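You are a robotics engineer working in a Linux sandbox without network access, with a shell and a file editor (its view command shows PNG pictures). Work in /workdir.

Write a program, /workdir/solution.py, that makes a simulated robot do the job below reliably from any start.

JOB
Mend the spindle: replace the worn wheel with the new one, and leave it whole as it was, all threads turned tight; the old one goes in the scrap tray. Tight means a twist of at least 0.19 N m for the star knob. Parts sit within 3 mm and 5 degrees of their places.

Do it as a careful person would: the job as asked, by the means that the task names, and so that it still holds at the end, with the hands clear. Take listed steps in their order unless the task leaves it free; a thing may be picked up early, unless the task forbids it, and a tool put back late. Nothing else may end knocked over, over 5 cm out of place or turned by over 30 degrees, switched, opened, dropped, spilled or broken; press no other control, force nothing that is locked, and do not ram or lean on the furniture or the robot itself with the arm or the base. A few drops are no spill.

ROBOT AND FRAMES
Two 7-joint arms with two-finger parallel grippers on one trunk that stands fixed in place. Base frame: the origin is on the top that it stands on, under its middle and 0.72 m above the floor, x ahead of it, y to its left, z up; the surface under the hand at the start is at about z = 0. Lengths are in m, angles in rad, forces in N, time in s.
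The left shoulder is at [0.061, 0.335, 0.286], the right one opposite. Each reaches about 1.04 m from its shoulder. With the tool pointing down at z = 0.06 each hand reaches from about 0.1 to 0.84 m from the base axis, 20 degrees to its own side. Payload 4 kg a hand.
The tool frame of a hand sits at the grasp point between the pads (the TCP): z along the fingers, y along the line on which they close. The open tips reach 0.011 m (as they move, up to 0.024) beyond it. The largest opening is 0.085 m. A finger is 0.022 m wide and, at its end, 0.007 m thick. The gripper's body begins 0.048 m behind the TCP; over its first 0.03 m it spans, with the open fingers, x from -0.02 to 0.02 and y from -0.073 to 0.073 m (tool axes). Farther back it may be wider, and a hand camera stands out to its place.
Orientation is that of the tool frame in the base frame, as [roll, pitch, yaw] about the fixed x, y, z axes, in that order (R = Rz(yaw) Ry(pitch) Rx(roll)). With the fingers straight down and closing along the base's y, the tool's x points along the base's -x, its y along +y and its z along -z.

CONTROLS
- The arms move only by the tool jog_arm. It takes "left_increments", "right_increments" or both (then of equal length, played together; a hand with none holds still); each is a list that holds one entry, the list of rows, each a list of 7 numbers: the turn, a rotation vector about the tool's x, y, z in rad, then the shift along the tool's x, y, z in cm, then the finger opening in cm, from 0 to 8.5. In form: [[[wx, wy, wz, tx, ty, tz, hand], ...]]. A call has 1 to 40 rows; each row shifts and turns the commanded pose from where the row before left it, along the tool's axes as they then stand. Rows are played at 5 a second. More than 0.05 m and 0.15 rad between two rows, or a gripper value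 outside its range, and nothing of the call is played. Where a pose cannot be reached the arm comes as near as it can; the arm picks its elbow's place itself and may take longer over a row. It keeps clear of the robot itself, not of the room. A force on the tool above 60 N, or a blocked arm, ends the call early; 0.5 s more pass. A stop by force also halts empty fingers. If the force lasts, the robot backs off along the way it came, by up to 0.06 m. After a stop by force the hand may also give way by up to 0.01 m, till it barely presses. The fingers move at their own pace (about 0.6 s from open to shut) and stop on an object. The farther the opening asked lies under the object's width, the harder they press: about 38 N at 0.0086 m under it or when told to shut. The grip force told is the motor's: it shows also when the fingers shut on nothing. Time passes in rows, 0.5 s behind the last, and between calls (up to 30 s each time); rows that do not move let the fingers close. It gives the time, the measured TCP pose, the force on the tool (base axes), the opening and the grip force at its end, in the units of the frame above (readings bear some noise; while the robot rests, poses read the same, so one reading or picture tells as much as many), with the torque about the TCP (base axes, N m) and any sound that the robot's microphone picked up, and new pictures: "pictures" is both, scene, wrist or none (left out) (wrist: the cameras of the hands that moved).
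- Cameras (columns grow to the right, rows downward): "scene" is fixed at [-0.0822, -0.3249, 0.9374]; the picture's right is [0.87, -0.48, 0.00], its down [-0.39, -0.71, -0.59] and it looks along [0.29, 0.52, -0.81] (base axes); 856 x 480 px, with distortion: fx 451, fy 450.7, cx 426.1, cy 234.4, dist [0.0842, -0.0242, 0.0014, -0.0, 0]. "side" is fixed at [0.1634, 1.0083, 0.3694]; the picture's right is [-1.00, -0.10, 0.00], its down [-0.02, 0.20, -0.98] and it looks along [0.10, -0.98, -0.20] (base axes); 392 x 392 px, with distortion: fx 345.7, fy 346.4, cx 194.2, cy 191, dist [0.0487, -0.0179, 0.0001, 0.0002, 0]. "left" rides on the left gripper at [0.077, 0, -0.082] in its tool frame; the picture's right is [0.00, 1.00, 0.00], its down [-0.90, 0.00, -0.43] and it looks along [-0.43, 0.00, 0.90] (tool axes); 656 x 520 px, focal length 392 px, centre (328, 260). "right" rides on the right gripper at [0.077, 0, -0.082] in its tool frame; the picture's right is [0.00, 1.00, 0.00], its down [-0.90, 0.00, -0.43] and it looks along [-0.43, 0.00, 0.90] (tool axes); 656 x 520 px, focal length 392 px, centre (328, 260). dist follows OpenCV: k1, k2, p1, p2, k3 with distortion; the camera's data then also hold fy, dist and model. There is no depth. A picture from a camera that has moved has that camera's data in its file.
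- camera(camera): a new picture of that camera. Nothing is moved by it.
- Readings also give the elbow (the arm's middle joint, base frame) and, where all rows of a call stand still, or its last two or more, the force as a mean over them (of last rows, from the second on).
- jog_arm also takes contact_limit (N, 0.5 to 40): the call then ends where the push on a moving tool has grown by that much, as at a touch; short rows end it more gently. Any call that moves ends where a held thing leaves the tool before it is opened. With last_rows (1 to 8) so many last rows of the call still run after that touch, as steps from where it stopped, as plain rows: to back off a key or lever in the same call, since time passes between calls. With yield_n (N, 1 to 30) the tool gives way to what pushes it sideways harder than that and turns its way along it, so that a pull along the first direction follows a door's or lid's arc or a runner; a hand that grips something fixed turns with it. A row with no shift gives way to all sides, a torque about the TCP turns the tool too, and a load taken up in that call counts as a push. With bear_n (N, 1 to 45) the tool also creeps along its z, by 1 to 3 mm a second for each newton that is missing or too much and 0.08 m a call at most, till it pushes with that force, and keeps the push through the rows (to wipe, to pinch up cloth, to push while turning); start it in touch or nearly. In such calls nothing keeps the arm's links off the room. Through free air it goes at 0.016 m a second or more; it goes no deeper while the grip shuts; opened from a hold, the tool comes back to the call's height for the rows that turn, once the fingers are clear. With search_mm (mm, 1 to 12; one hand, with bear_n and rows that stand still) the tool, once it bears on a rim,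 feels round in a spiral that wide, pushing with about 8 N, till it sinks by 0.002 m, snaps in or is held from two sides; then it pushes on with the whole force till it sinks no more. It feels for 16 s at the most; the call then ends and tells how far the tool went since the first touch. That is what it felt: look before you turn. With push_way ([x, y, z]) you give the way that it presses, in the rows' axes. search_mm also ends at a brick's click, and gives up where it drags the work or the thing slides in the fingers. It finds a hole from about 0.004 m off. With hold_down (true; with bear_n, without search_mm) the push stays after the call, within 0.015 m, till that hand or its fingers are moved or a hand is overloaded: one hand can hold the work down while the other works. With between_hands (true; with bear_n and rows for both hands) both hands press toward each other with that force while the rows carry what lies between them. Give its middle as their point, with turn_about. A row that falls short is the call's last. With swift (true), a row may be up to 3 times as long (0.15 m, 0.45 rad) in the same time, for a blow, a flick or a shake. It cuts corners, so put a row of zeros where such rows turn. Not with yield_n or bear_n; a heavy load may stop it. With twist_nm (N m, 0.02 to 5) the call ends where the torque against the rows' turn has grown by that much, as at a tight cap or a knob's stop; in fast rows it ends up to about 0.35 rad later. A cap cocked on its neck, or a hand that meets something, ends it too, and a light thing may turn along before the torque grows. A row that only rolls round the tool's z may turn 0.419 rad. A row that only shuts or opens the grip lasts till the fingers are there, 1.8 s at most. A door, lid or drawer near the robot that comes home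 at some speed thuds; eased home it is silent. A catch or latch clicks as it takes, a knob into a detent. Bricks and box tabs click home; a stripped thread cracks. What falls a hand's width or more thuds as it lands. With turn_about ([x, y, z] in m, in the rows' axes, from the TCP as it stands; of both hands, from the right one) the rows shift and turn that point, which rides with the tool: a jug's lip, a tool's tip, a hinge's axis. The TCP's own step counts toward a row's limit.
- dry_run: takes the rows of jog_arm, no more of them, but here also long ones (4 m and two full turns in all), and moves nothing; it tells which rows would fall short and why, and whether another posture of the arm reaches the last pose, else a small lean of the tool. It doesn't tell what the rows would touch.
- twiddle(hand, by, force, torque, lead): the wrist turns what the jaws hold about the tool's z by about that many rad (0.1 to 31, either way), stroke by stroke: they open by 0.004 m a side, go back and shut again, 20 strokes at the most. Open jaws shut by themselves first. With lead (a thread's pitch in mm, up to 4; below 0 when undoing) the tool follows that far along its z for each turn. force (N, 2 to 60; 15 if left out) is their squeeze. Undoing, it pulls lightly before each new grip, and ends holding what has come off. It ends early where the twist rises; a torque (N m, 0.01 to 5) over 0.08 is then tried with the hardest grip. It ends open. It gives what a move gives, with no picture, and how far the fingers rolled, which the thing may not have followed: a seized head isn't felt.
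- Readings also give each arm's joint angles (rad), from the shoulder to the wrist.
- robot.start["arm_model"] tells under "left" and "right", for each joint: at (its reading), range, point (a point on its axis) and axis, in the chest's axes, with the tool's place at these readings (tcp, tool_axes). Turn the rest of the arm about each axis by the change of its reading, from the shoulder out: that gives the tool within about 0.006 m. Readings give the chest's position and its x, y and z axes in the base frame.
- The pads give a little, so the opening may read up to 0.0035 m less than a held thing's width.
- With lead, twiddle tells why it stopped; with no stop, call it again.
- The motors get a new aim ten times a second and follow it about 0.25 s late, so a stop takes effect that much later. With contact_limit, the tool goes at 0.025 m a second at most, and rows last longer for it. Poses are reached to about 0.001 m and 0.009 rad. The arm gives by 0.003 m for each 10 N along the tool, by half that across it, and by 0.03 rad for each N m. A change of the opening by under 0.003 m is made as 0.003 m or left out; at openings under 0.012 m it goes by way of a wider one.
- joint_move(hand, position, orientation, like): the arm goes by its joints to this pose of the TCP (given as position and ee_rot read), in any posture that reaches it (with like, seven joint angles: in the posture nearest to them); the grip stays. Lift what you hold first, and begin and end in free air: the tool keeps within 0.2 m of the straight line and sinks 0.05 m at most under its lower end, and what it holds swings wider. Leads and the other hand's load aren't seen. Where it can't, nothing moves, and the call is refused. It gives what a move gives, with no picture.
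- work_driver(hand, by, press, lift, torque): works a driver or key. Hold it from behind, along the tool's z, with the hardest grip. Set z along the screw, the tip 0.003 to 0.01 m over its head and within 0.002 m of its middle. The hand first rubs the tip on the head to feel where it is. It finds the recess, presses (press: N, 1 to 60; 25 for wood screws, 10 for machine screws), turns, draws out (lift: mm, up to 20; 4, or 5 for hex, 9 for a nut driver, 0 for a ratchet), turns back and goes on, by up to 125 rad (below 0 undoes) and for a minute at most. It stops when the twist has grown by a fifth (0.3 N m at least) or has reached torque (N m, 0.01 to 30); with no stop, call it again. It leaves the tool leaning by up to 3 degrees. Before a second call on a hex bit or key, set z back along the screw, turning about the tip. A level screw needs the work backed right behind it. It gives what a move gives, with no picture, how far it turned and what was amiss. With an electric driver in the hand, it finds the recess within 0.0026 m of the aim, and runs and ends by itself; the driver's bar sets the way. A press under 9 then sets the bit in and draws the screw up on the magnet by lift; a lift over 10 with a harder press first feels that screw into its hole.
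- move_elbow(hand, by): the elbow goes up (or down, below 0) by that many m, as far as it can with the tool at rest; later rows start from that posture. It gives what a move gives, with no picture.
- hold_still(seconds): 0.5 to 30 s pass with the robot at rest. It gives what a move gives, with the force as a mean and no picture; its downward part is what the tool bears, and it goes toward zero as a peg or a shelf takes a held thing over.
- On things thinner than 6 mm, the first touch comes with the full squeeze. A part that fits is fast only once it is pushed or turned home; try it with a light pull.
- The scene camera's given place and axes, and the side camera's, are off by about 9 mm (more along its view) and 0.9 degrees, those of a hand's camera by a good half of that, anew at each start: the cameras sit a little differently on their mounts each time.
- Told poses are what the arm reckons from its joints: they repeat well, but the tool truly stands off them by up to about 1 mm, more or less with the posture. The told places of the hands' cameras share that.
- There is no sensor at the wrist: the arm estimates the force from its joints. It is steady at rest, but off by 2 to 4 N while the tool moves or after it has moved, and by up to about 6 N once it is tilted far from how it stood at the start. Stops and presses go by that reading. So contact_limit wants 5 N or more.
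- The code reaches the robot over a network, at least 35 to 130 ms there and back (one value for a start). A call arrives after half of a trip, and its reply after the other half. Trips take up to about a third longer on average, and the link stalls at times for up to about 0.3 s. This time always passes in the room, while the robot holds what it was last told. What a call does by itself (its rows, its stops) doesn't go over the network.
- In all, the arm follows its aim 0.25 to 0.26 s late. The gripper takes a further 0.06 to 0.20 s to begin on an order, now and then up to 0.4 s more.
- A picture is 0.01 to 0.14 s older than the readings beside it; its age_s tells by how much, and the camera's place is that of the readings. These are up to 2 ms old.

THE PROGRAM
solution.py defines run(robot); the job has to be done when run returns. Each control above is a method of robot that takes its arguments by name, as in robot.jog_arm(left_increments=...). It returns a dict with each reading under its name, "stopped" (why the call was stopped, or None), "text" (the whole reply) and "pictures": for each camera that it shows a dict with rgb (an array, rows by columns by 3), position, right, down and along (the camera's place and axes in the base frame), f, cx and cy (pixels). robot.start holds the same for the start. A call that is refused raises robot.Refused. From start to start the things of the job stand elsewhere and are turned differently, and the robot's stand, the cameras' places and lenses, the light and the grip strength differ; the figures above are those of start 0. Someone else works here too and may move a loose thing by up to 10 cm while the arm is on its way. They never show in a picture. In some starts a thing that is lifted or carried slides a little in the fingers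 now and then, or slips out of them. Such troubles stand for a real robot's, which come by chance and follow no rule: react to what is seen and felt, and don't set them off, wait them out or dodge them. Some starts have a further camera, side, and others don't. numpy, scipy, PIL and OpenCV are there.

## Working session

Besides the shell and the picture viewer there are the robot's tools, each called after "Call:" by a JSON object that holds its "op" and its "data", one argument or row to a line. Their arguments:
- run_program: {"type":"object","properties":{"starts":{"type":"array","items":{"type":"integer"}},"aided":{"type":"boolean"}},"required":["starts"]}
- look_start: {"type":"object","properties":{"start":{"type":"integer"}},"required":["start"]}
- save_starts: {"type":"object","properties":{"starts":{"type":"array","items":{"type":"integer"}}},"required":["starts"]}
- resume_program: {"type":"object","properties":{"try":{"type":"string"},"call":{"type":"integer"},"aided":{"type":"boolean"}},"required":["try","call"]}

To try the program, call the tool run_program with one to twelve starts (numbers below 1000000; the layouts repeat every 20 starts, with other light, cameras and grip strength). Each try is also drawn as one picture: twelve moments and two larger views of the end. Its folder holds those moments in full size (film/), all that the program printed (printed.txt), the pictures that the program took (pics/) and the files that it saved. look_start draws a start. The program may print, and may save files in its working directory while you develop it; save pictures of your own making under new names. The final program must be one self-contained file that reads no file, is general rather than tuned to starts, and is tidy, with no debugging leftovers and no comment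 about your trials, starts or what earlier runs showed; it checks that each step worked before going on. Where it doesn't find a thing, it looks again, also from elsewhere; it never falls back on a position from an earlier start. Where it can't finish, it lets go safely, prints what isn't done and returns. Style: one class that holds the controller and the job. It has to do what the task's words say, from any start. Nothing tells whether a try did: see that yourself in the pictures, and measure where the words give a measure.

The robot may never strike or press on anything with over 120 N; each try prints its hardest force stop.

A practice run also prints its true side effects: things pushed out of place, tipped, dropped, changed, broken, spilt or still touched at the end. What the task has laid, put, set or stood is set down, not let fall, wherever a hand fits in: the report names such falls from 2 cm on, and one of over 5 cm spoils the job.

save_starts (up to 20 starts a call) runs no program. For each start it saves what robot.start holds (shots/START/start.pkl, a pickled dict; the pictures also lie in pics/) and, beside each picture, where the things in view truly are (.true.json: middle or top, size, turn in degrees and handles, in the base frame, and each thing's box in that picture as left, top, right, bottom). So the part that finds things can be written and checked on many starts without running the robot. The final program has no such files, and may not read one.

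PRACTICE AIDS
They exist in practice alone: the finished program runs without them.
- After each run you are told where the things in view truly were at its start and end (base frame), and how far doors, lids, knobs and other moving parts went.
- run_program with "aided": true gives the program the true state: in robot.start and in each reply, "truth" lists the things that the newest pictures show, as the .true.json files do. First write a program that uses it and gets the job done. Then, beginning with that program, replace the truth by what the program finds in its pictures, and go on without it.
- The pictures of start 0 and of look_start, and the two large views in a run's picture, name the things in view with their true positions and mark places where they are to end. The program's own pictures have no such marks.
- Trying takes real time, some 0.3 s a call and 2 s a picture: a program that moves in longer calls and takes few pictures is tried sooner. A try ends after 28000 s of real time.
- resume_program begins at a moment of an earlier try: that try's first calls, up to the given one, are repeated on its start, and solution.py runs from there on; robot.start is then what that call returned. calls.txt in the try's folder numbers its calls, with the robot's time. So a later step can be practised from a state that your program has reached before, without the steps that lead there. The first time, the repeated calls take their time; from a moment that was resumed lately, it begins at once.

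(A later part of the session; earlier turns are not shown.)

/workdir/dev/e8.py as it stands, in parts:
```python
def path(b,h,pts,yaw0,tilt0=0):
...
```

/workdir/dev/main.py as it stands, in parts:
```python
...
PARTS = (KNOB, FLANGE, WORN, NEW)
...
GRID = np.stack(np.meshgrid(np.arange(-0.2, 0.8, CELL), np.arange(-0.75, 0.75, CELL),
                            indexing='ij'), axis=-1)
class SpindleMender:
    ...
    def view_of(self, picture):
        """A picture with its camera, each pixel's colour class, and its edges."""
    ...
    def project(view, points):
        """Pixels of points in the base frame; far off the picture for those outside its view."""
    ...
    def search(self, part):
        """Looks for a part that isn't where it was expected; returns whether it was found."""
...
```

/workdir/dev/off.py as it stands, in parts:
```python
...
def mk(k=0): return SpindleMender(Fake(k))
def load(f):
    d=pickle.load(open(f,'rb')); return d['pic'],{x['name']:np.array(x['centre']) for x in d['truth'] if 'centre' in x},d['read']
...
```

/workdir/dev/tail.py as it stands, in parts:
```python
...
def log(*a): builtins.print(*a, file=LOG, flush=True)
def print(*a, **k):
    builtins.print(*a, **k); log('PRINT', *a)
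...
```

```bash
cd /workdir/dev; sed -n 800,1133p main.py; cat tail.py; cat d1.py
```

```text
                self.travel(self.drawn_back(grip.stance, grip.stance[2] + 2 * part.radius))
                return grip
            for move, z, within in [(self.travel, HOVER, 0.02), (self.shift, above, 0.008)]:
                move(self.drawn_back(grip.stance, z))
                view, (*xy, base) = self.look(), self.loose[part.name].base
                found = self.measure(view, part, xy, base, within)
                if found is None:
                    raise RuntimeError(f'the {part.name} is not where it was')
                grip.stance[:2] += found[:2] - xy
                self.put_on_map(part, found)
                if np.linalg.norm(found[:2] - xy) > within:
                    break
            else:
                self.shift(self.drawn_back(grip.stance, above))
                return grip
        raise RuntimeError(f'the {part.name} does not stay put')

    def grip(self, part, stance, width):
        """Lowers the open fingers round a part and shuts them on it."""
        self.failed.append(stance)
        if self.feel_to(stance) > stance[2] + 0.003:
            raise RuntimeError(f'the fingers met something beside the {part.name}')
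        self.settle(stance)
        self.set_jaws(width - SQUEEZE)
        if not self.jaws_span(width):
            raise RuntimeError(f'the fingers missed the {part.name}')
        self.failed.clear()

    def take_loose(self, part, barred):
        grip = self.approach_loose(part, barred)
        self.grip(part, grip.stance, grip.width)
        pose, (position, axes) = self.loose.pop(part.name), self.tool()
        base, axis = pose.base, pose.axis
        if part.reversible and self.attitude([0, 0, 0, 0, grip.swing])[2] @ axes.T @ axis < 0:
            base, axis = base + part.height * axis, -axis
        self.held = Record(part=part, width=grip.width, offset=axes.T @ (base - position),
                           axis=axes.T @ axis, tilt=grip.swing, tumbled=pose.axis[2] < 0.99)
        self.place[part.name] = 'hand'
        if not self.held.tumbled:
            self.note_grip()
        self.rise(LOW, 0.015)

    def take_mounted(self, part):
        height = self.inspect_spindle(part)
        if height is None:
            raise RuntimeError(f'the {part.name} is not on the spindle')
        self.opening[self.hand] = part.width + PLAY
        stance = self.at_spindle(part.seat + part.grip + (height if height > 0.003 else 0))
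        self.shift(self.drawn_back(stance, stance[2] + 0.028))
        self.grip(part, stance, part.width)
        if part is KNOB:
            self.unscrew()
        self.held = Record(part=part, width=part.width, offset=part.grip * UP, axis=-UP, tilt=0.0,
                           tumbled=False)
        self.place[part.name] = 'hand'
        self.lift_off_shaft()

    def lift_off_shaft(self):
        self.shift(self.stance(z=SHAFT_TOP + 0.015 + self.held.part.grip), 0.012)

    def twiddle(self, turn, torque):
        """One go of turning the knob on its thread; returns why it ended early, or ''."""
        self.reading = self.robot.twiddle(hand=self.hand, by=turn, force=20, torque=torque,
                                          lead=float(np.copysign(PITCH_MM, turn)))
        return self.reading['stopped'] or ''

    def follow_knob(self):
        """Sets the open fingers level with the knob; returns how far it is above its seat."""
        self.opening[self.hand] = KNOB.width + PLAY
        height = self.height_on_spindle(KNOB)
        if height is None:
            raise RuntimeError('the star knob is not on the spindle')
        self.settle(np.array([*self.spindle, KNOB.seat + KNOB.grip + height, self.stance()[3], 0]))
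        return height

    def lifts_off(self):
        """Tries the gripped knob with a light, steady pull."""
        start = self.tool()[0][2]
        self.jog([self.row(advance=-0.001)] * 4 + [self.row()] * 2)
        if self.tool()[0][2] > start + 0.0025 and self.jaws_span(KNOB.width):
            return True
        self.jog([self.row(advance=0.002)] * 2)
        return False

    def unscrew(self):
        """Turns the gripped knob off its thread, and ends holding it."""
        height = self.tool()[0][2] - KNOB.seat - KNOB.grip
        for _ in range(16):
            left = (THREAD_DEPTH - height) * 1000 / PITCH_MM * 2 * np.pi
            if left < 2.5:
                self.set_jaws(KNOB.width - SQUEEZE)
                if self.lifts_off():
                    return
            if 'come off' in self.twiddle(-float(np.clip(left, 1.0, 2 * np.pi)), 0.6):
                self.opening[self.hand] = KNOB.width - SQUEEZE
                return
            height = self.follow_knob()
        raise RuntimeError('the star knob does not come off')

    # ---------------------------------------------------------------- putting parts

    def over_shaft(self, base):
        """The stance that holds the part upright on the spindle's axis, its underside at base."""
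        stance = self.at_spindle(base)
        stance[:3] -= self.attitude(stance) @ self.held.offset
        return stance

    def free_spots(self):
        """Bare places near the spindle that both hands can reach, the best first."""
        room = self.inset(self.table)
        for pose in self.loose.values():
            room = np.minimum(room, np.linalg.norm(GRID - pose.middle[:2], axis=-1) - 0.03)
        room = np.minimum(room, np.linalg.norm(GRID - self.tray.centre, axis=-1) - 0.07)
        cost = np.linalg.norm(GRID - self.spindle, axis=-1) + 6 * np.maximum(0.06 - room, 0)
        cost += 6 * np.maximum(0.19 - np.linalg.norm(GRID, axis=-1), 0)
        for hand in {self.hand, self.main} if self.held.part is not WORN else HANDS:
            far = np.linalg.norm(GRID - self.shoulder[hand][:2], axis=-1)
            cost += 6 * np.maximum(abs(far - 0.45) - 0.16, 0)
        cost[room < 0.04] = np.inf
        for _ in range(16):
            best = np.unravel_index(cost.argmin(), cost.shape)
            if np.isfinite(cost[best]):
                yield GRID[best]
            cost[self.around(GRID[best], 0.05)] = np.inf

    def bring_over(self, xy, tilt):
        """Carries the held part over a place. Returns the stance that will set it down there, or
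        None if the hand can't get there."""
        held = self.held
        rise = (self.attitude([0, 0, 0, 0, tilt]) @ held.axis)[2]
        sag = max(radius * np.sqrt(abs(1 - rise ** 2)) - (height - held.part.height / 2) * rise
                  for radius, height in self.corners(held.part))
        middle = np.r_[xy, self.ground(xy[None])[0] + sag + 0.003]
        offset = held.offset + held.axis * held.part.height / 2
        for option in self.stances_at(middle, offset, tilt)[:6]:
            if self.can_go(option.stance, 0.005):
                self.travel(self.drawn_back(option.stance, LOW))
                return option.stance
        return None

    def set_down(self, stance):
        """Lowers the held part till it touches and lets go; False if something is in the way."""
        held = self.held
        if self.feel_to(stance - [0, 0, 0.012, 0, 0]) > stance[2] + 0.008:
            self.rise(LOW, 0.015)
            return False
        self.check_hold()
        self.put_on_map(held.part, np.r_[self.held_base()[:2], 0.0]
                        + UP * self.ground(self.held_base()[None, :2]))
        if held.tumbled:
            self.place[held.part.name] = None
        self.let_go()
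        return True

    def let_go(self):
        """Opens the fingers a little and draws them clear."""
        held, self.held = self.held, None
        self.set_jaws(held.width + (PLAY if held.tumbled else 0.012))
        self.rise()

    def put_on_table(self):
        """Sets the held part on a free spot, as nearly upright as the arm can."""
        for share in (1.0, 0.8, 0.5) if abs(self.held.tilt) > 0.1 else (1.0,):
            for xy in self.free_spots():
                stance = self.bring_over(xy, share * self.held.tilt)
                if stance is not None:
                    if self.set_down(stance):
                        return
                    self.table[self.around(xy, 0.03)] = False
        raise RuntimeError(f'there is no place to set the {self.held.part.name} down')

    def tray_in_place(self):
        """Whether what shows of the tray past the held part agrees with the map."""
        plan = self.plan(self.look(), TRAY_RIM)
        seen = (plan != UNSEEN) & self.around(self.tray.centre, 0.11)
        wrong = self.within(self.tray, GRID[seen]) != (plan[seen] == YELLOW)
        return wrong.sum() < 0.1 * seen.sum()

    def put_in_tray(self):
        """Returns False if the part must be gripped anew for that."""
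        stance = self.bring_over(self.tray.centre, self.held.tilt)
        if stance is not None and not self.tray_in_place():
            self.locate_tray()
            stance = self.bring_over(self.tray.centre, self.held.tilt)
        return stance is not None and self.set_down(stance)

    def put_on_spindle(self):
        """Slips the held part on the shaft; returns False if it must be gripped anew for that."""
        part = self.held.part
        if self.hand != self.main or abs(self.held.tilt) > 0.02:
            return False
        self.travel(self.over_shaft(SHAFT_TOP + 0.015))
        self.note_slide()
        self.settle(self.over_shaft(SHAFT_TOP + 0.005))
        if not self.slip_on(part.seat + (THREAD_DEPTH if part is KNOB else 0)):
            self.lift_off_shaft()
            return False
        self.place[part.name] = 'spindle'
        if part is KNOB:
            self.held = None
            self.screw_down()
            self.rise()
        else:
            self.let_go()
        return True

    def slip_on(self, rest):
        """Lowers the held part to its rest on the shaft, feeling about where it catches."""
        for _ in range(3):
            self.feel_to(self.stance() + [0, 0, rest - 0.004 - self.held_base()[2], 0, 0])
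            self.check_hold()
            if self.held_base()[2] < rest + 0.0025:
                return True
            self.jog([self.row()] * 5, bear_n=TOUCH_N, search_mm=3)
            self.note_slide()
            if self.held_base()[2] < rest + 0.0025:
                return True
        return False

    def screw_down(self):
        """Runs the knob down its thread and turns it tight."""
        for _ in range(10):
            stop = self.twiddle(2 * np.pi, 0.3)
            if self.follow_knob() < 0.0012 and stop and self.tighten():
                return
        raise RuntimeError('the star knob does not come tight')

    def tighten(self):
        """Turns the knob on by small steps; returns whether the wrist felt it firm on its seat."""
        stance = self.stance()
        stance[3] = self.at_spindle(HOVER)[3] + 0.6
        self.shift(stance + [0, 0, 0, 0.05, 0])
        self.settle(stance)
        idle = self.reading[self.hand + '_torque'][2]
        self.set_jaws(KNOB.width - SQUEEZE)
        twist = 0.0
        for _ in range(30):
            self.jog([self.row(roll=0.04)])
            twist = self.reading[self.hand + '_torque'][2] - idle
            if twist > TIGHT_NM:
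                break
        self.set_jaws(KNOB.width + PLAY)
        return twist > TIGHT_NM

    # ---------------------------------------------------------------- the job

    def is_at(self, part, goal):
        """Whether a part has arrived, as a fresh picture shows it."""
        if self.place[part.name] != goal:
            return False
        if goal == 'spindle':
            height = self.inspect_spindle(part)
            if height is None:
                raise RuntimeError(f'the {part.name} is not on the spindle')
            return abs(height) < 0.003
        *xy, base = self.loose[part.name].base
        found = self.measure(self.look(), part, xy, base, 0.015)
        if found is None:
            raise RuntimeError(f'the {part.name} is not where it was put')
        if goal == 'tray':
            self.locate_tray()
        self.put_on_map(part, found)
        return self.place[part.name] == goal

    def back_off(self):
        """After a mishap: keeps what is still held, else opens the fingers, and rises."""
        if self.held and not self.jaws_span(self.held.width):
            self.place[self.held.part.name] = None
            self.held = None
        if not self.held:
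            self.set_jaws(max(self.reading[self.hand + '_grip_width'] + 0.012, self.opening[self.hand]))
        with suppress(RuntimeError):
            self.rise(step=0.015)

    def carry(self, part, goal):
        """Gets a part to the 'table', the 'tray' or the 'spindle', by way of the table if need be."""
        barred = set()
        for _ in range(ATTEMPTS):
            try:
                if self.place[part.name] is None and not self.search(part):
                    raise LookupError(f'the {part.name} is nowhere to be seen')
                if self.place[part.name] == 'spindle':
                    self.take_mounted(part)
                elif not self.held:
                    self.take_loose(part, barred)
                if self.held.tumbled or goal == 'table':
                    self.put_on_table()
                elif not (self.put_on_spindle() if goal == 'spindle' else self.put_in_tray()):
                    if goal == 'tray':
                        barred.add((self.hand, round(self.held.tilt, 1)))
                    self.put_on_table()
                if self.is_at(part, goal):
                    return
            except RuntimeError as trouble:
                print(f'{part.name}: {trouble}')
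                self.back_off()
                if not self.held:
                    self.place[part.name] = None
        raise RuntimeError(f'the {part.name} could not be got to the {goal}')

    def stand_clear(self):
        """Sets down what is still held and parks the hand."""
        with suppress(RuntimeError, self.robot.Refused):
            self.back_off()
            if self.held:
                self.put_on_table()
            self.travel(self.home())

    def mend(self):
        steps = [(KNOB, 'table'), (FLANGE, 'table'), (WORN, 'tray'),
                 (NEW, 'spindle'), (FLANGE, 'spindle'), (KNOB, 'spindle')]
        try:
            for picture in self.robot.start['pictures'].values():
                self.note_table(self.view_of(picture))
            for self.hand in HANDS:
                self.go_home()
            self.survey()
            self.choose_main_hand()
            with suppress(RuntimeError):
                self.calibrate(next(hand for hand in HANDS if hand != self.main))
            self.calibrate(self.main)
            self.survey()
            while steps:
                self.carry(*steps[0])
                steps.pop(0)
            print('The spindle is mended and the worn wheel is in the scrap tray.')
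        except (RuntimeError, LookupError, self.robot.Refused) as trouble:
            print(f'Stopped: {trouble}. Not done:',
                  ', '.join(f'{part.name} to the {goal}' for part, goal in steps))
        self.stand_clear()


def run(robot):
    SpindleMender(robot).mend()


# ======================= dev harness =======================
import builtins, time, traceback, pickle
np.set_printoptions(precision=4, suppress=True, linewidth=200)
LOG = open('log.txt', 'w')
def log(*a): builtins.print(*a, file=LOG, flush=True)
def print(*a, **k):
    builtins.print(*a, **k); log('PRINT', *a)
class Spy:
    def __init__(s, robot):
        s._r = robot; s.start = robot.start; s.Refused = robot.Refused; s.n = 0; s.truth = {}; s.t = 0; s.m = None
        s._note(robot.start)
    def _note(s, r):
        s.t = r.get('time_s', s.t)
        for x in r.get('truth') or []:
            if 'centre' in x:
                new = (np.array(x['centre']), x['tilt'], x['yaw']); old = s.truth.get(x['name'])
                held = s.m and s.m.held and s.m.held.part.name == x['name']
                if old and not held and (np.linalg.norm(old[0] - new[0]) > 0.004 or abs(old[1] - new[1]) > 4):
                    log('   !!MOVED', x['name'], old, '->', new)
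                s.truth[x['name']] = new
    def __getattr__(s, name):
        f = getattr(s._r, name)
        def call(**k):
            s.n += 1
            try: r = f(**k)
            except s.Refused as e:
                log(f'  #{s.n} {name} REFUSED', str(e)[:200]); raise
            s._note(r)
            if name == 'dry_run':
                if 'every row' not in r['text']: log(f'  #{s.n} dry:', r['text'][11:130].replace('\n', ' '))
            elif name != 'camera':
                h = k.get('hand') or ('left' if 'left_increments' in k else 'right')
                extra = [x for x in r['text'].split('\n') if not x.startswith(('left_', 'right_', 'time_s', 'chest')) and 'joints allow' not in x]
                ih = ''
                if s.m.held and s.m.held.part.name in s.truth:
                    c, tl, _ = s.truth[s.m.held.part.name]
                    R = Rotation.from_euler('xyz', r[h + '_ee_rot']).as_matrix()
                    ih = f" inhand={(R.T @ (c - r[h + '_position']) * 1000).round(1)} tilt={tl}"
                log(f"  #{s.n} t={s.t:.0f} {name[:4]} {h[0]} p={np.array(r[h + '_position'])} w={r[h + '_grip_width']} F={r[h + '_contact_force']} Tz={r[h + '_torque'][2]} q={np.round(r[h + '_joint angles'], 1)}{ih}", extra or '')
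            return r
        return call
def brief(v):
    if isinstance(v, Record):
        if hasattr(v, 'colour') and hasattr(v, 'name'): return v.name
        if hasattr(v, 'shade'): return 'view'
        if hasattr(v, 'share'): return f'fit {v.values} share {v.share:.2f}'
        return str({k: brief(x) for k, x in vars(v).items()})
    if callable(v) or hasattr(v, '__next__') or (isinstance(v, np.ndarray) and v.size > 12): return '.'
    return str(v)
def traced(name):
    f = getattr(SpindleMender, name)
    def g(self, *a, **k):
        if name in ENTER: log(f'>{name}', *map(brief, a))
        out = f(self, *a, **k)
        if name not in ENTER or out is not None: log(f'<{name}', *([brief(x) for x in a if brief(x) not in ('.', 'view')][:1]), '=', brief(out))
        if name == 'calibrate': log('CAL', self.hand, self.mount[self.hand], 'spindle', self.spindle, 'true', self.robot.truth.get('star knob'))
        if name == 'survey': log('SURVEY', self.spindle, brief(self.tray), brief(self.plate), {k: v.base for k, v in self.loose.items()}, brief(self.leaflet), '\n  TRUE', self.robot.truth)
        if name in ('note_slide', 'note_grip'):
            h = self.held; p, R = self.tool(); tr = self.robot.truth.get(h.part.name)
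            log('HELD', h.part.name, (h.offset * 1000).round(1), round(h.tilt, 3), 'true', tr and ((R.T @ (tr[0] - [0, 0, h.part.height / 2] - p) * 1000).round(1), tr[1]))
        return out
    setattr(SpindleMender, name, g)
ENTER = ['go_home', 'survey', 'calibrate', 'carry', 'take_loose', 'take_mounted', 'put_on_table', 'set_down', 'put_on_spindle', 'put_in_tray', 'note_grip', 'search', 'tighten', 'back_off']
for _n in ENTER + ['fit', 'note_slide', 'tray_in_place', 'height_on_spindle', 'plan_grip', 'is_at', 'find_loose']: traced(_n)
def run(robot):
    spy = Spy(robot); m = SpindleMender(spy); spy.m = m
    try:
        m.mend()
    except Exception:
        log(traceback.format_exc()); builtins.print('CRASH', traceback.format_exc()[-400:])
    log('END t', spy.t, 'calls', spy.n, spy.truth)

class Dropper(SpindleMender):
    def carry(self, part, goal):
        try: self.drop(part, goal)
        except RuntimeError as e:
            print('ERR',part.name,str(e)[:90]); self.back_off()
            if self.held: self.put_on_table()
            self.go_home()
    def drop(self, part, goal):
        if not hasattr(self,'done'):
            self.done=[]; self.rng=np.random.default_rng(int(abs(self.robot.start['pictures']['scene']['position'][0])*1e5))
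        if part.name in self.done: raise LookupError('end')
        self.done.append(part.name); rng=self.rng
        if part is not NEW: super().carry(part,'table')
        else: self.take_loose(part,set()); self.put_on_table()
        t1,t2={'star':[(-0.6,1.0),(-0.6,0.35),(0.6,-0.85),(1.15,-0.85),(-0.85,1.15),(-0.85,1.15)],'clamping':[(1.15,-0.85),(-0.85,1.15),(-0.85,1.15),(0,0)],
               'worn':[(-0.6,1.0),(0.6,-0.85),(0,0)],'new':[(-0.6,1.0),(0.6,-0.85),(0,0)]}[part.name.split()[0]][0:][rng.integers({'star':6,'clamping':4}.get(part.name.split()[0],3))]
        self.force=t1
        try: self.take_loose(part,set())
        except RuntimeError as e: print('take failed',part.name,t1,e); self.back_off(); return
        finally: self.force=None
        for _ in range(60):
            u=rng.random(); a=rng.random()*6.28; d=np.array([np.cos(a),np.sin(a)])
            if u<0.45 or t2==0: xy=self.spindle+rng.uniform(0.05,0.08)*d
            elif u<0.65: xy=self.tray.centre+rng.uniform(0,0.03)*d
            else: xy=self.spindle+rng.uniform(0.1,0.17)*d
            if np.linalg.norm(xy)<0.16: continue
            h=self.held; opts=[]
            for up in (0.028,0.04,0.052):
                opts=self.stances_at(np.r_[xy,up],h.offset+h.axis*part.height/2,t2)
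                if opts: break
            st=next((o.stance for o in opts[:4] if self.can_go(o.stance)),None)
            if st is not None: break
        else: print('no drop'); self.put_on_table(); return
        self.travel(self.drawn_back(st,LOW)); self.feel_to(st-[0,0,0.04,0,0]); self.held=None; self.set_jaws(h.width+0.025); self.rise()
        self.set_jaws(WIDE_OPEN); self.go_home()
        self.place[part.name]=None
        v=self.overlook(xy)
        c,tl,_=self.robot.truth[part.name]
        if c[2]<0 or self.inland[self.cells(c)]<0.05: print('lost',part.name); return
        xy=c[:2]+rng.normal(size=2)*0.008; pics=[]
        for twist in (-1.7,0,1.7):
            for d in (0,0.3,-0.3,0.6,-0.6):
                st=np.array([*xy,0.0,self.polar(xy)[0]+twist+d,0]); st[:3]-=self.attitude(st)@[-0.04,0,0.18]
                if self.headroom(st,0.02)>0.01 and self.can_go(st):
                    self.travel(st); pics.append(self.robot.camera(camera=self.hand)['pictures'][self.hand]); break
        c,tl,_=self.robot.truth[part.name]
        print(part.name[:5],round(u,2),t1,t2,'->',c,tl,len(pics))
        pickle.dump(dict(part=part.name,pics=pics,guess=xy,truth=dict(self.robot.truth),state={k:v for k,v in vars(self).items() if k not in('robot','rng','reading')}),open(f'drop_{part.name.split()[0]}.pkl','wb'))
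        self.put_on_map(part,c-UP*part.height/2)
    force=None
    def grips(self, part):
        if self.force is None: yield from super().grips(part); return
        pose=self.loose[part.name]; self.opening[self.hand]=part.width+PLAY
        for g in self.stances_at(pose.base+(part.grip-0.016)*UP*(0.75 if part is FLANGE else 1),np.array([0,0,0.016 if not self.force else 0.01]),self.force,None,part.name):
            g.hand,g.width,g.swing=self.hand,part.width,self.force
            if part is FLANGE and self.force: g.stance[2]+=0.002
            yield g
def run(robot):
    spy = Spy(robot); m = Dropper(spy); spy.m = m
    try: m.mend()
    except Exception:
        log(traceback.format_exc()); builtins.print('CRASH', traceback.format_exc()[-400:])
```

```bash
cd /workdir; ls runs | tail -30; grep -n -i "blocked\|force on\|stopped" runs/022_start4[78]/log.txt | cut -c1-330 | head -20; ls runs/022_start48 runs/022_start48/film
```

```text
011_start5
012_start0
012_start1
012_start19
012_start3
013_start1
014_start0
014_start1
014_start19
014_start2
014_start3
014_start9
015_start2
016_start0
016_start19
016_start2
017_start20
018_start20
019_start40
019_start43
020_start43
021_start43
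022_start41
022_start44
022_start45
022_start46
022_start47
022_start48
022_start50
022_start51
runs/022_start47/log.txt:103:  #120 t=332 twid r p=[0.243  0.0196 0.1275] w=0.0407 F=[-0.3, 0.6, -0.2] Tz=0.04 q=[ 0.4  0.8 -1.2  1.9  0.8  1.   2.4] ['fingers rolled: -6.283', 'strokes: 3', 'stopped: it has come off its thread and is still held']
runs/022_start47/log.txt:108:  #125 t=342 jog_ r p=[0.3531 0.0199 0.035 ] w=0.0407 F=[-0.5, -0.5, 1.9] Tz=0.16 q=[ 0.8  0.7 -0.2  1.8  0.2  0.6 -0.2] inhand=[ 0.7  0.5 22. ] tilt=1 ["stopped in row 11 (right hand): the force on the tool changed by as much as was asked; the commanded pose now lies on the row's line, as far along 
runs/022_start47/log.txt:133:  #151 t=375 jog_ l p=[ 0.2752 -0.1903  0.0325] w=0.04 F=[2.5, -2.4, 0.7] Tz=-0.33 q=[ 1.   1.   0.4  1.7 -1.5  1.2 -0.5] inhand=[-2.  -0.5 15.1] tilt=83 ["stopped in row 12 (left hand): the force on the tool changed by as much as was asked; the commanded pose now lies on the row's line, as far along
runs/022_start47/log.txt:163:  #190 t=430 jog_ r p=[0.3524 0.0211 0.0301] w=0.0299 F=[-1.1, 0.7, 1.4] Tz=0.19 q=[ 0.7  0.7 -0.2  1.8  0.3  0.6 -0.2] inhand=[ 1.8  0.6 23.1] tilt=0 ["stopped in row 12 (right hand): the force on the tool changed by as much as was asked; the commanded pose now lies on the row's line, as far along a
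runs/022_start47/log.txt:171:  #197 t=437 jog_ r p=[ 0.3422 -0.0667  0.1497] w=0.052 F=[1.8, 1.1, 1.0] Tz=0.4 q=[-0.8  1.1 -1.1  2.5  0.7 -0.2  0.8] ['the right upper arm leant on something, up to 109 N', 'hardest press of base, trunk or arm so far: 70 N', 'stops so far: 1', 'stopped in row 11 (right hand): the arm was blocked (
runs/022_start47/log.txt:172:PRINT take failed clamping flange 1.15 the right hand stopped on its way: stopped in row 11 (right hand): the arm was blocked (upper arm on something outside); the commanded pose is now the measured one
runs/022_start47/log.txt:192:  #215 t=457 jog_ r p=[ 0.3504 -0.07    0.0304] w=0.0541 F=[0.0, 0.3, 1.0] Tz=0.15 q=[ 0.6  0.7 -0.2  2.   0.3  0.5 -0.3] inhand=[ 0.4  0.4 12.4] tilt=1 ['hardest press of base, trunk or arm so far: 70 N', 'stops so far: 1', "stopped in row 12 (right hand): the force on the tool changed by as much as
runs/022_start47/log.txt:225:  #250 t=491 jog_ r p=[ 0.3044 -0.0275  0.0402] w=0.0541 F=[0.1, 0.6, 1.9] Tz=0.28 q=[-0.6  1.5 -1.1  2.3  1.4  0.2  0.5] inhand=[ 0.9 -0.1 11.1] tilt=92 ['hardest press of base, trunk or arm so far: 70 N', 'stops so far: 1', "stopped in row 11 (right hand): the force on the tool changed by as much a
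runs/022_start47/log.txt:229:  #253 t=494 jog_ r p=[ 0.3082 -0.0423  0.0635] w=0.0791 F=[0.3, 1.1, -0.1] Tz=0.14 q=[-0.7  1.5 -1.3  2.3  1.2  0.4  0.6] ['the right upper arm leant on something, up to 38 N', 'hardest press of base, trunk or arm so far: 70 N', 'stops so far: 2', 'stopped in row 3 (right hand): the arm was blocked 
runs/022_start47/log.txt:230:PRINT ERR worn wheel the right hand stopped on its way: stopped in row 3 (right hand): the arm was blocked (upp
runs/022_start47/log.txt:233:  #256 t=496 jog_ r p=[ 0.3021 -0.0429  0.074 ] w=0.0851 F=[0.1, 1.1, 0.4] Tz=0.18 q=[-0.7  1.5 -1.3  2.3  1.2  0.4  0.6] ['the right upper arm leant on something, up to 65 N', 'hardest press of base, trunk or arm so far: 70 N', 'stops so far: 3', 'stopped in row 3 (right hand): the arm was blocked (
runs/022_start47/log.txt:257:  #278 t=528 jog_ r p=[0.2434 0.152  0.0306] w=0.0541 F=[-0.9, -1.6, 1.1] Tz=0.14 q=[ 0.9  0.9 -0.5  1.6  0.6  0.8 -0.4] inhand=[ 1.1  0.2 12.6] tilt=0 ['hardest press of base, trunk or arm so far: 70 N', 'stops so far: 3', "stopped in row 12 (right hand): the force on the tool changed by as much as 
runs/022_start47/log.txt:280:  #303 t=558 jog_ l p=[0.297  0.04   0.0534] w=0.0536 F=[1.0, -1.9, 0.8] Tz=-0.29 q=[-0.6  1.5 -1.2  2.1  0.6  0.6  1.4] inhand=[ 0.5  0.1 10.9] tilt=92 ['hardest press of base, trunk or arm so far: 70 N', 'stops so far: 3', "stopped in row 8 (left hand): the force on the tool changed by as much as w
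runs/022_start47/log.txt:295:PRINT Stopped: end. Not done: clamping flange to the spindle, star knob to the spindle
runs/022_start48/log.txt:104:  #121 t=338 twid r p=[0.2421 0.0193 0.1278] w=0.0409 F=[-0.5, -0.1, -1.2] Tz=-0.04 q=[ 0.4  0.7 -1.1  1.9  0.8  1.   2.2] ['fingers rolled: -6.039', 'strokes: 3', 'stopped: it has come off its thread and is still held']
runs/022_start48/log.txt:109:  #126 t=349 jog_ r p=[0.3547 0.0198 0.035 ] w=0.0409 F=[-0.4, 0.0, -0.6] Tz=0.12 q=[ 0.8  0.7 -0.2  1.8  0.2  0.6 -0.2] inhand=[-1.1 -0.1 22. ] tilt=1 ["stopped in row 11 (right hand): the force on the tool changed by as much as was asked; the commanded pose now lies on the row's line, as far along 
runs/022_start48/log.txt:143:  #154 t=378 jog_ r p=[ 0.3478 -0.0726  0.0291] w=0.0295 F=[-0.2, -0.1, 0.6] Tz=0.05 q=[ 0.8  0.6  0.   2.1 -0.1  0.4  0.1] inhand=[-0.2  0.4 22.1] tilt=0 ["stopped in row 12 (right hand): the force on the tool changed by as much as was asked; the commanded pose now lies on the row's line, as far alo
runs/022_start48/log.txt:165:  #177 t=406 jog_ l p=[0.3002 0.0259 0.0328] w=0.0295 F=[-1.2, 0.7, 0.7] Tz=0.51 q=[-0.7  1.6 -1.1  2.2  0.7  0.3  1.3] inhand=[13.1 -0.5 23.6] tilt=114 ["stopped in row 12 (left hand): the force on the tool changed by as much as was asked; the commanded pose now lies on the row's line, as far along 
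runs/022_start48/log.txt:195:  #216 t=459 jog_ r p=[ 0.3478 -0.0727  0.0302] w=0.0533 F=[-0.4, 0.1, 1.2] Tz=-0.12 q=[ 0.7  0.6 -0.   2.1  0.1  0.4 -0. ] inhand=[-1.4  0.4 12.2] tilt=0 ["stopped in row 12 (right hand): the force on the tool changed by as much as was asked; the commanded pose now lies on the row's line, as far alo
runs/022_start48/log.txt:219:  #240 t=483 jog_ r p=[ 0.2137 -0.0587  0.042 ] w=0.0524 F=[0.2, -1.1, -0.7] Tz=-0.33 q=[-0.5  1.4 -0.9  2.4  0.6  0.1  1.4] inhand=[ 0.1  0.2 11.2] tilt=91 ["stopped in row 10 (right hand): the force on the tool changed by as much as was asked; the commanded pose now lies on the row's line, as far a
runs/022_start48:
calls.txt
drop_clamping.pkl
film
film.png
log.txt
pics
printed.txt
solution.py

runs/022_start48/film:
00_0s.png
01_25s.png
02_43s.png
03_64s.png
04_88s.png
05_107s.png
06_178s.png
07_300s.png
08_378s.png
09_443s.png
10_496s.png
11_560s.png
```

```bash
cd /workdir; cat dev/off.py ana.py view.py; python3 -c "
import pickle,numpy as np
s=pickle.load(open('shots/8/start.pkl','rb'))
print(s.keys()); print(s['arm_model']['right']); print(s['pictures'].keys())"
```

```text
import sys,pickle,json,glob,time; sys.path.insert(0,'/workdir/dev')
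from main import *
np.set_printoptions(precision=4,suppress=True,linewidth=200)
class Fake:
    Refused=KeyError
    def __init__(s,k): s.start=pickle.load(open(f'/workdir/shots/{k%20}/start.pkl','rb'))
def mk(k=0): return SpindleMender(Fake(k))
def load(f):
    d=pickle.load(open(f,'rb')); return d['pic'],{x['name']:np.array(x['centre']) for x in d['truth'] if 'centre' in x},d['read']
def loadpng(f):
    p=json.load(open(f[:-4]+'.json')); p['rgb']=cv2.imread(f)[:,:,::-1].copy(); return p
PAL=np.array([[0,0,0],[60,110,150],[160,160,160],[0,0,255],[0,230,230],[255,0,255]],np.uint8)
import sys,re,glob,numpy as np
# usage: ana.py RUN [h]  -> slides, prints, held errors
for d in sorted(glob.glob(f'runs/{sys.argv[1]}_start*'),key=lambda d:int(d.split('start')[1])):
    prev=None; out=[]; part=''; errs=[]
    for l in open(d+'/log.txt'):
        if l.startswith('>take'): prev=None; part=l.split()[1]
        m=re.search(r'#(\d+) t=(\d+) .*p=\[([^\]]*)\] w=([\d.]+).*inhand=\[([^\]]*)\] tilt=(\d+)',l)
        if m:
            v=np.array(m[5].split(),float); t=int(m[6])
            if prev is not None and (np.linalg.norm(v-prev[0])>1.9 or abs(t-prev[1])>2): out.append(f"  #{m[1]} {part} z={m[3].split()[2]} w={m[4]} {prev[0]}/{prev[1]} -> {v}/{t}")
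            prev=(v,t)
        if l.startswith('PRINT') and 'mended' not in l: out.append('  '+l[6:110].strip())
        if l.startswith('CAL'):
            n=[float(x) for x in re.findall(r'-?\d+\.\d*',l)]; out.append(f'  CAL {l.split()[1]} err {((np.array(n[6:8])-n[8:10])*1000).round(1)}')
        if l.startswith('HELD') and len(sys.argv)>2: out.append('  '+re.sub(r' +',' ',l.replace('array','').strip())[5:150])
    print(d[5:]); print('\n'.join(out[:int(sys.argv[2]) if len(sys.argv)>2 else 14]))
import cv2,numpy as np,sys
# usage: view.py cols scale file[:x0,y0,x1,y1] ...
cols=int(sys.argv[1]); sc=float(sys.argv[2]); ims=[]
for a in sys.argv[3:]:
    f,_,c=a.partition(':'); im=cv2.imread(f)
    if c:
        x0,y0,x1,y1=map(int,c.split(',')); im=im[y0:y1,x0:x1]
    im=cv2.resize(im,None,fx=sc,fy=sc,interpolation=cv2.INTER_CUBIC if sc>1 else cv2.INTER_AREA)
    im=(255*(im/255.)**0.65).astype(np.uint8)
    cv2.putText(im,f.split('/')[-1][:-4],(3,14),0,0.45,(0,255,255),1)
    ims.append(im)
H=max(i.shape[0] for i in ims);W=max(i.shape[1] for i in ims)
ims=[cv2.copyMakeBorder(i,0,H-i.shape[0],0,W-i.shape[1],cv2.BORDER_CONSTANT) for i in ims]
while len(ims)%cols: ims.append(np.zeros_like(ims[0]))
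cv2.imwrite('v.png',np.vstack([np.hstack(ims[k:k+cols]) for k in range(0,len(ims),cols)]))
dict_keys(['stopped', 'text', 'time_s', 'left_position', 'left_ee_rot', 'left_contact_force', 'left_torque', 'left_grip_width', 'left_grasp_force', 'left_joint angles', 'left_elbow', 'right_position', 'right_ee_rot', 'right_contact_force', 'right_torque', 'right_grip_width', 'right_grasp_force', 'right_joint angles', 'right_elbow', 'chest position', 'chest axes', 'pictures', 'arm_model'])
{'at': [-0.16546, 0.33667, -0.79709, 1.58074, 0.24539, 1.32907, 2.47941], 'range': [[-3.05433, 3.05433], [-2.19911, 2.19911], [-3.05433, 3.05433], [0.03491, 2.53073], [-3.05433, 3.05433], [-2.04204, 2.04204], [-3.05433, 3.05433]], 'point': [[0.06, -0.33, -0.1283], [0.0591, -0.3353, 0.0], [0.1266, -0.353, 0.1986], [0.1917, -0.3594, 0.3987], [0.3476, -0.2298, 0.3501], [0.4286, -0.1663, 0.3247], [0.4283, -0.1662, 0.1572]], 'axis': [[0.0, 0.0, 1.0], [0.1648, 0.9863, 0.0], [-0.3259, 0.0544, -0.9438], [-0.5508, 0.8005, 0.2363], [-0.7651, -0.5974, 0.2402], [-0.6153, 0.7883, 0.0005], [0.001, 0.0002, 1.0]], 'slides': [False, False, False, False, False, False, False], 'tcp': [0.4281, -0.1663, 0.0152], 'tool_axes': [[-1.0, -0.0006, 0.001], [-0.0006, 1.0, -0.0002], [-0.001, -0.0002, -1.0]]}
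dict_keys(['scene', 'right', 'left', 'side'])
```

```bash
cd /workdir; ls shots/7/pics shots/8/pics; grep -n "leant" runs/*/log.txt | cut -c1-200; python3 view.py 2 0.9 runs/022_start47/film/08*.png runs/022_start47/film/09*.png runs/022_start48/film/09*.png runs/022_start48/film/10*.png
```

```text
shots/7/pics:
000_left.json
000_left.png
000_left.true.json
000_right.json
000_right.png
000_right.true.json
000_scene.json
000_scene.png
000_scene.true.json
000_side.json
000_side.png
000_side.true.json

shots/8/pics:
000_left.json
000_left.png
000_left.true.json
000_right.json
000_right.png
000_right.true.json
000_scene.json
000_scene.png
000_scene.true.json
000_side.json
000_side.png
000_side.true.json
runs/019_start43/log.txt:378:  #413 t=739 jog_ r p=[ 0.311  -0.0786  0.1062] w=0.0544 F=[-3.1, -1.7, -2.1] Tz=-0.55 q=[-0.8  1.4 -1.3  2.3  1.   0.3  0.7] ['the right upper arm leant on something, up 
runs/019_start43/log.txt:379:  #415 t=741 jog_ r p=[ 0.3124 -0.0775  0.1236] w=0.0544 F=[-1.3, -2.7, -2.2] Tz=-0.39 q=[-0.8  1.3 -1.4  2.3  1.   0.3  0.7] ['the right upper arm leant on something, up 
runs/022_start47/log.txt:171:  #197 t=437 jog_ r p=[ 0.3422 -0.0667  0.1497] w=0.052 F=[1.8, 1.1, 1.0] Tz=0.4 q=[-0.8  1.1 -1.1  2.5  0.7 -0.2  0.8] ['the right upper arm leant on something, up to 109
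runs/022_start47/log.txt:174:  #198 t=438 jog_ r p=[ 0.3421 -0.0666  0.1497] w=0.0639 F=[1.7, 1.1, 1.0] Tz=0.39 q=[-0.8  1.1 -1.1  2.5  0.7 -0.2  0.8] ['the right upper arm leant on something, up to 1
runs/022_start47/log.txt:175:  #200 t=439 jog_ r p=[ 0.3412 -0.0658  0.1498] w=0.0639 F=[2.0, 0.7, 0.5] Tz=0.44 q=[-0.8  1.1 -1.1  2.5  0.7 -0.2  0.8] ['the right upper arm leant on something, up to 3
runs/022_start47/log.txt:178:  #202 t=442 jog_ r p=[0.2439 0.0179 0.1524] w=0.0639 F=[-0.6, -0.4, 0.8] Tz=0.07 q=[ 0.7  0.4 -0.4  1.9  0.2  0.8 -0.2] ['the right upper arm leant on something, up to 46
runs/022_start47/log.txt:229:  #253 t=494 jog_ r p=[ 0.3082 -0.0423  0.0635] w=0.0791 F=[0.3, 1.1, -0.1] Tz=0.14 q=[-0.7  1.5 -1.3  2.3  1.2  0.4  0.6] ['the right upper arm leant on something, up to 
runs/022_start47/log.txt:232:  #254 t=495 jog_ r p=[ 0.308  -0.0423  0.0637] w=0.0851 F=[0.4, 1.1, -0.2] Tz=0.15 q=[-0.7  1.5 -1.3  2.3  1.2  0.4  0.6] ['the right upper arm leant on something, up to 
runs/022_start47/log.txt:233:  #256 t=496 jog_ r p=[ 0.3021 -0.0429  0.074 ] w=0.0851 F=[0.1, 1.1, 0.4] Tz=0.18 q=[-0.7  1.5 -1.3  2.3  1.2  0.4  0.6] ['the right upper arm leant on something, up to 6
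runs/022_start47/log.txt:235:  #257 t=499 jog_ r p=[ 0.3046 -0.0431  0.3992] w=0.0851 F=[-1.4, -0.6, 0.7] Tz=0.03 q=[-0.   0.5 -1.6  1.4  0.6  1.7  0.4] ['the right upper arm leant on something, up to
runs/022_start48/log.txt:222:  #243 t=486 jog_ r p=[ 0.2248 -0.0832  0.0826] w=0.0797 F=[0.8, -1.3, -0.1] Tz=-0.1 q=[-0.7  1.3 -1.1  2.4  0.6  0.3  1.3] ['the right upper arm leant on something, up to
runs/022_start48/log.txt:225:  #244 t=487 jog_ r p=[ 0.2253 -0.0834  0.0824] w=0.0853 F=[1.1, -1.2, -0.1] Tz=-0.13 q=[-0.7  1.3 -1.1  2.4  0.6  0.3  1.3] ['the right upper arm leant on something, up t
runs/022_start48/log.txt:226:  #246 t=488 jog_ r p=[ 0.2204 -0.0823  0.0914] w=0.0853 F=[0.8, -1.7, 0.0] Tz=-0.11 q=[-0.7  1.3 -1.1  2.4  0.5  0.3  1.3] ['the right upper arm leant on something, up to
runs/022_start48/log.txt:228:  #247 t=491 jog_ r p=[ 0.22   -0.0821  0.3992] w=0.0853 F=[0.5, -0.2, -0.9] Tz=-0.01 q=[-0.7  0.1 -1.8  1.6  0.1  1.6  0.9] ['the right upper arm leant on something, up t
runs/022_start48/log.txt:267:  #286 t=541 jog_ r p=[ 0.2777 -0.1772  0.0783] w=0.0524 F=[0.1, -1.2, -1.2] Tz=-0.07 q=[-0.8  1.  -1.2  2.3  0.6  0.6  1.2] inhand=[-1.2 -0.1 11.8] tilt=70 ['the right up
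runs/022_start48/log.txt:270:  #288 t=542 jog_ r p=[ 0.2754 -0.1734  0.0913] w=0.0524 F=[-0.2, -0.7, -1.8] Tz=-0.25 q=[-0.8  1.  -1.3  2.3  0.6  0.6  1.2] inhand=[-1.2  0.3 11.8] tilt=70 ['the right u
runs/022_start48/log.txt:272:  #291 t=546 jog_ r p=[ 0.3513 -0.0673  0.0811] w=0.0524 F=[1.3, 0.7, 0.6] Tz=0.03 q=[ 0.6  0.9 -0.4  1.4  0.4  1.5 -0.1] inhand=[-1.5 -0.3 12. ] tilt=0 ['the right upper 
```

View /workdir/v.png

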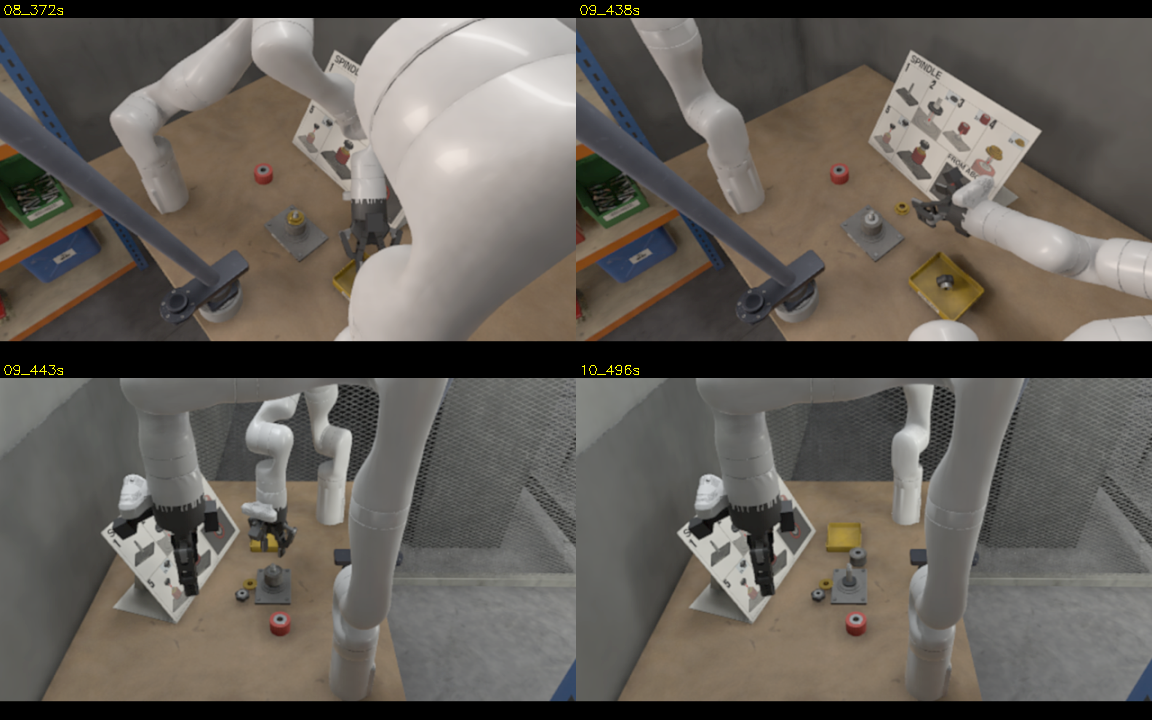

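```bash
cd /workdir; cat > dev/fk.py <<'E'
import pickle,numpy as np,re,glob,sys
from scipy.spatial.transform import Rotation as R
def fk(s,hand,q):
    m=s['arm_model'][hand]; P=np.array(m['point']+[m['tcp']],float); A=np.array(m['axis'],float)
    for i in range(7):
        r=R.from_rotvec(A[i]*(q[i]-m['at'][i])); P[i+1:]=P[i]+r.apply(P[i+1:]-P[i]); A[i+1:]=r.apply(A[i+1:]) if i<6 else A[i+1:]
    return P+s['chest position']
if __name__=='__main__':
  np.set_printoptions(precision=2,suppress=True)
  for f in sorted(glob.glob('runs/01[4-9]*/log.txt')+glob.glob('runs/02*/log.txt')):
    k=int(f.split('start')[1].split('/')[0]); s=pickle.load(open(f'shots/{k%20}/start.pkl','rb'))
    ext={'l':[],'r':[]}; bl=[]
    for l in open(f):
        m=re.search(r'#\d+ t=\d+ \w+ ([lr]) p=.*q=\[([^\]]*)\]',l)
        if m:
            P=fk(s,{'l':'left','r':'right'}[m[1]],np.array(m[2].split(),float)); ext[m[1]].append(P[3])
            if 'leant' in l and 'blocked' in l: bl.append((P[3],P[5]))
    if ext['l'] and ext['r']:
        L,Rr=np.array(ext['l']),np.array(ext['r'])
        print(f[5:-8],'L ymax %.2f xmin %.2f'%(L[:,1].max(),L[:,0].min()),'R ymin %.2f xmin %.2f'%(Rr[:,1].min(),Rr[:,0].min()),bl[:1])
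E
python3 dev/fk.py; python3 - <<'E'
import sys,pickle,glob; sys.path.insert(0,'/workdir/dev')
from off import *
for d in sorted(glob.glob('/workdir/runs/02[2]*')):
    f=glob.glob(d+'/drop*pkl')
    if f:
        st=pickle.load(open(f[0],'rb'))['state']; p=GRID[st['top']]; print(d[-8:],p.min(0),p.max(0))
E
```

```text
014_start0 L ymax 0.34 xmin 0.06 R ymin -0.34 xmin 0.06 []
014_start1 L ymax 0.34 xmin 0.06 R ymin -0.35 xmin 0.06 []
014_start19 L ymax 0.37 xmin 0.02 R ymin -0.51 xmin 0.05 []
014_start2 L ymax 0.44 xmin 0.05 R ymin -0.48 xmin 0.05 []
014_start3 L ymax 0.34 xmin 0.06 R ymin -0.45 xmin 0.06 []
014_start9 L ymax 0.36 xmin 0.04 R ymin -0.49 xmin 0.05 []
016_start0 L ymax 0.34 xmin 0.02 R ymin -0.34 xmin 0.06 []
016_start19 L ymax 0.39 xmin 0.01 R ymin -0.51 xmin 0.05 []
016_start2 L ymax 0.34 xmin 0.06 R ymin -0.34 xmin 0.06 []
017_start20 L ymax 0.33 xmin 0.06 R ymin -0.34 xmin 0.02 []
018_start20 L ymax 0.34 xmin 0.06 R ymin -0.48 xmin 0.05 []
019_start40 L ymax 0.34 xmin 0.06 R ymin -0.34 xmin 0.06 []
019_start43 L ymax 0.37 xmin 0.00 R ymin -0.63 xmin 0.06 [(array([ 0.34, -0.63,  0.36]), array([ 0.37, -0.33,  0.27]))]
022_start41 L ymax 0.34 xmin -0.00 R ymin -0.54 xmin -0.03 []
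022_start44 L ymax 0.34 xmin 0.02 R ymin -0.39 xmin 0.05 []
022_start45 L ymax 0.60 xmin 0.06 R ymin -0.36 xmin 0.06 []
022_start46 L ymax 0.38 xmin 0.06 R ymin -0.49 xmin -0.06 []
022_start47 L ymax 0.60 xmin 0.02 R ymin -0.61 xmin 0.06 [(array([ 0.31, -0.6 ,  0.48]), array([ 0.3 , -0.35,  0.3 ]))]
022_start48 L ymax 0.67 xmin 0.06 R ymin -0.60 xmin 0.02 [(array([ 0.36, -0.6 ,  0.4 ]), array([ 0.33, -0.32,  0.25]))]
022_start50 L ymax 0.54 xmin 0.02 R ymin -0.34 xmin 0.03 []
022_start51 L ymax 0.60 xmin -0.10 R ymin -0.34 xmin 0.06 []
_start41 [-0.05 -0.75] [0.7975 0.465 ]
_start44 [-0.0775 -0.61  ] [0.7475 0.635 ]
_start45 [-0.065  -0.6325] [0.7375 0.4525]
_start46 [-0.0525 -0.615 ] [0.7475 0.5775]
_start47 [-0.0475 -0.59  ] [0.76   0.6025]
_start48 [-0.05 -0.61] [0.7375 0.5975]
_start50 [-0.1175 -0.555 ] [0.7    0.6725]
_start51 [-0.0925 -0.61  ] [0.7475 0.615 ]
```

```bash
cd /workdir; cat > dev/samples.py <<'E'
import sys,pickle,glob; sys.path.insert(0,'/workdir/dev')
from off import *
def samples(key=''):
    for f in sorted(glob.glob(f'/workdir/runs/*/drop_{key}*.pkl')):
        d=pickle.load(open(f,'rb')); d['file']=f.split('/')[-2][-2:]+f.split('_')[-1][:2]
        m=mk(0); vars(m).update({k:v for k,v in d['state'].items() if k in vars(m)})
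        views=[]
        for p in d['pics']:
            v=m.view_of(p); v.mount=m.mount[m.hand]; v.rgb=p['rgb']; views.append(v)
        if views: yield d,m,views,next(p for p in PARTS if p.name==d['part'])
def crop(m,v,c,h=64,sc=1.5,img=None):
    u=m.project(v,np.array(c)[None])[0].astype(int)
    im=cv2.copyMakeBorder(v.rgb[:,:,::-1].copy() if img is None else img,200,200,200,200,cv2.BORDER_CONSTANT)
    im=im[u[1]+200-h:u[1]+200+h,u[0]+200-h:u[0]+200+h]
    im=cv2.resize(im,None,fx=sc,fy=sc,interpolation=cv2.INTER_CUBIC)
    return (255*(im/255.)**0.65).astype(np.uint8) if img is None else im
def sheet(tiles,cols,name='/workdir/v.png'):
    while len(tiles)%cols: tiles.append(np.zeros_like(tiles[0]))
    cv2.imwrite(name,np.vstack([np.hstack(tiles[k:k+cols]) for k in range(0,len(tiles),cols)]))
if __name__=='__main__':
    tiles=[]
    for key in sys.argv[1:]:
      for d,m,views,part in samples(key):
        c,tl,yw=d['truth'][part.name]; print(d['file'],c,tl,yw,len(views))
        t=[crop(m,v,c,56,1.9) for v in views]
        while len(t)<3: t.append(np.zeros_like(t[0]))
        cv2.putText(t[0],f"{d['file']} {tl}",(3,14),0,0.45,(0,255,255),1); tiles+=t
    sheet(tiles,6)
E
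python3 dev/samples.py star
```

```text
20st [0.403 0.122 0.013] 0 78.0 3
43st [ 0.27  -0.249  0.025] 90 -160.0 3
41st [ 0.329 -0.146  0.013] 180 -149.0 3
44st [0.25  0.116 0.021] 90 -153.0 3
45st [ 0.324 -0.025  0.013] 0 -170.0 3
46st [ 0.243 -0.264  0.017] 0 -47.0 3
47st [ 0.269 -0.199  0.025] 90 -38.0 3
50st [0.287 0.013 0.013] 180 137.0 3
```

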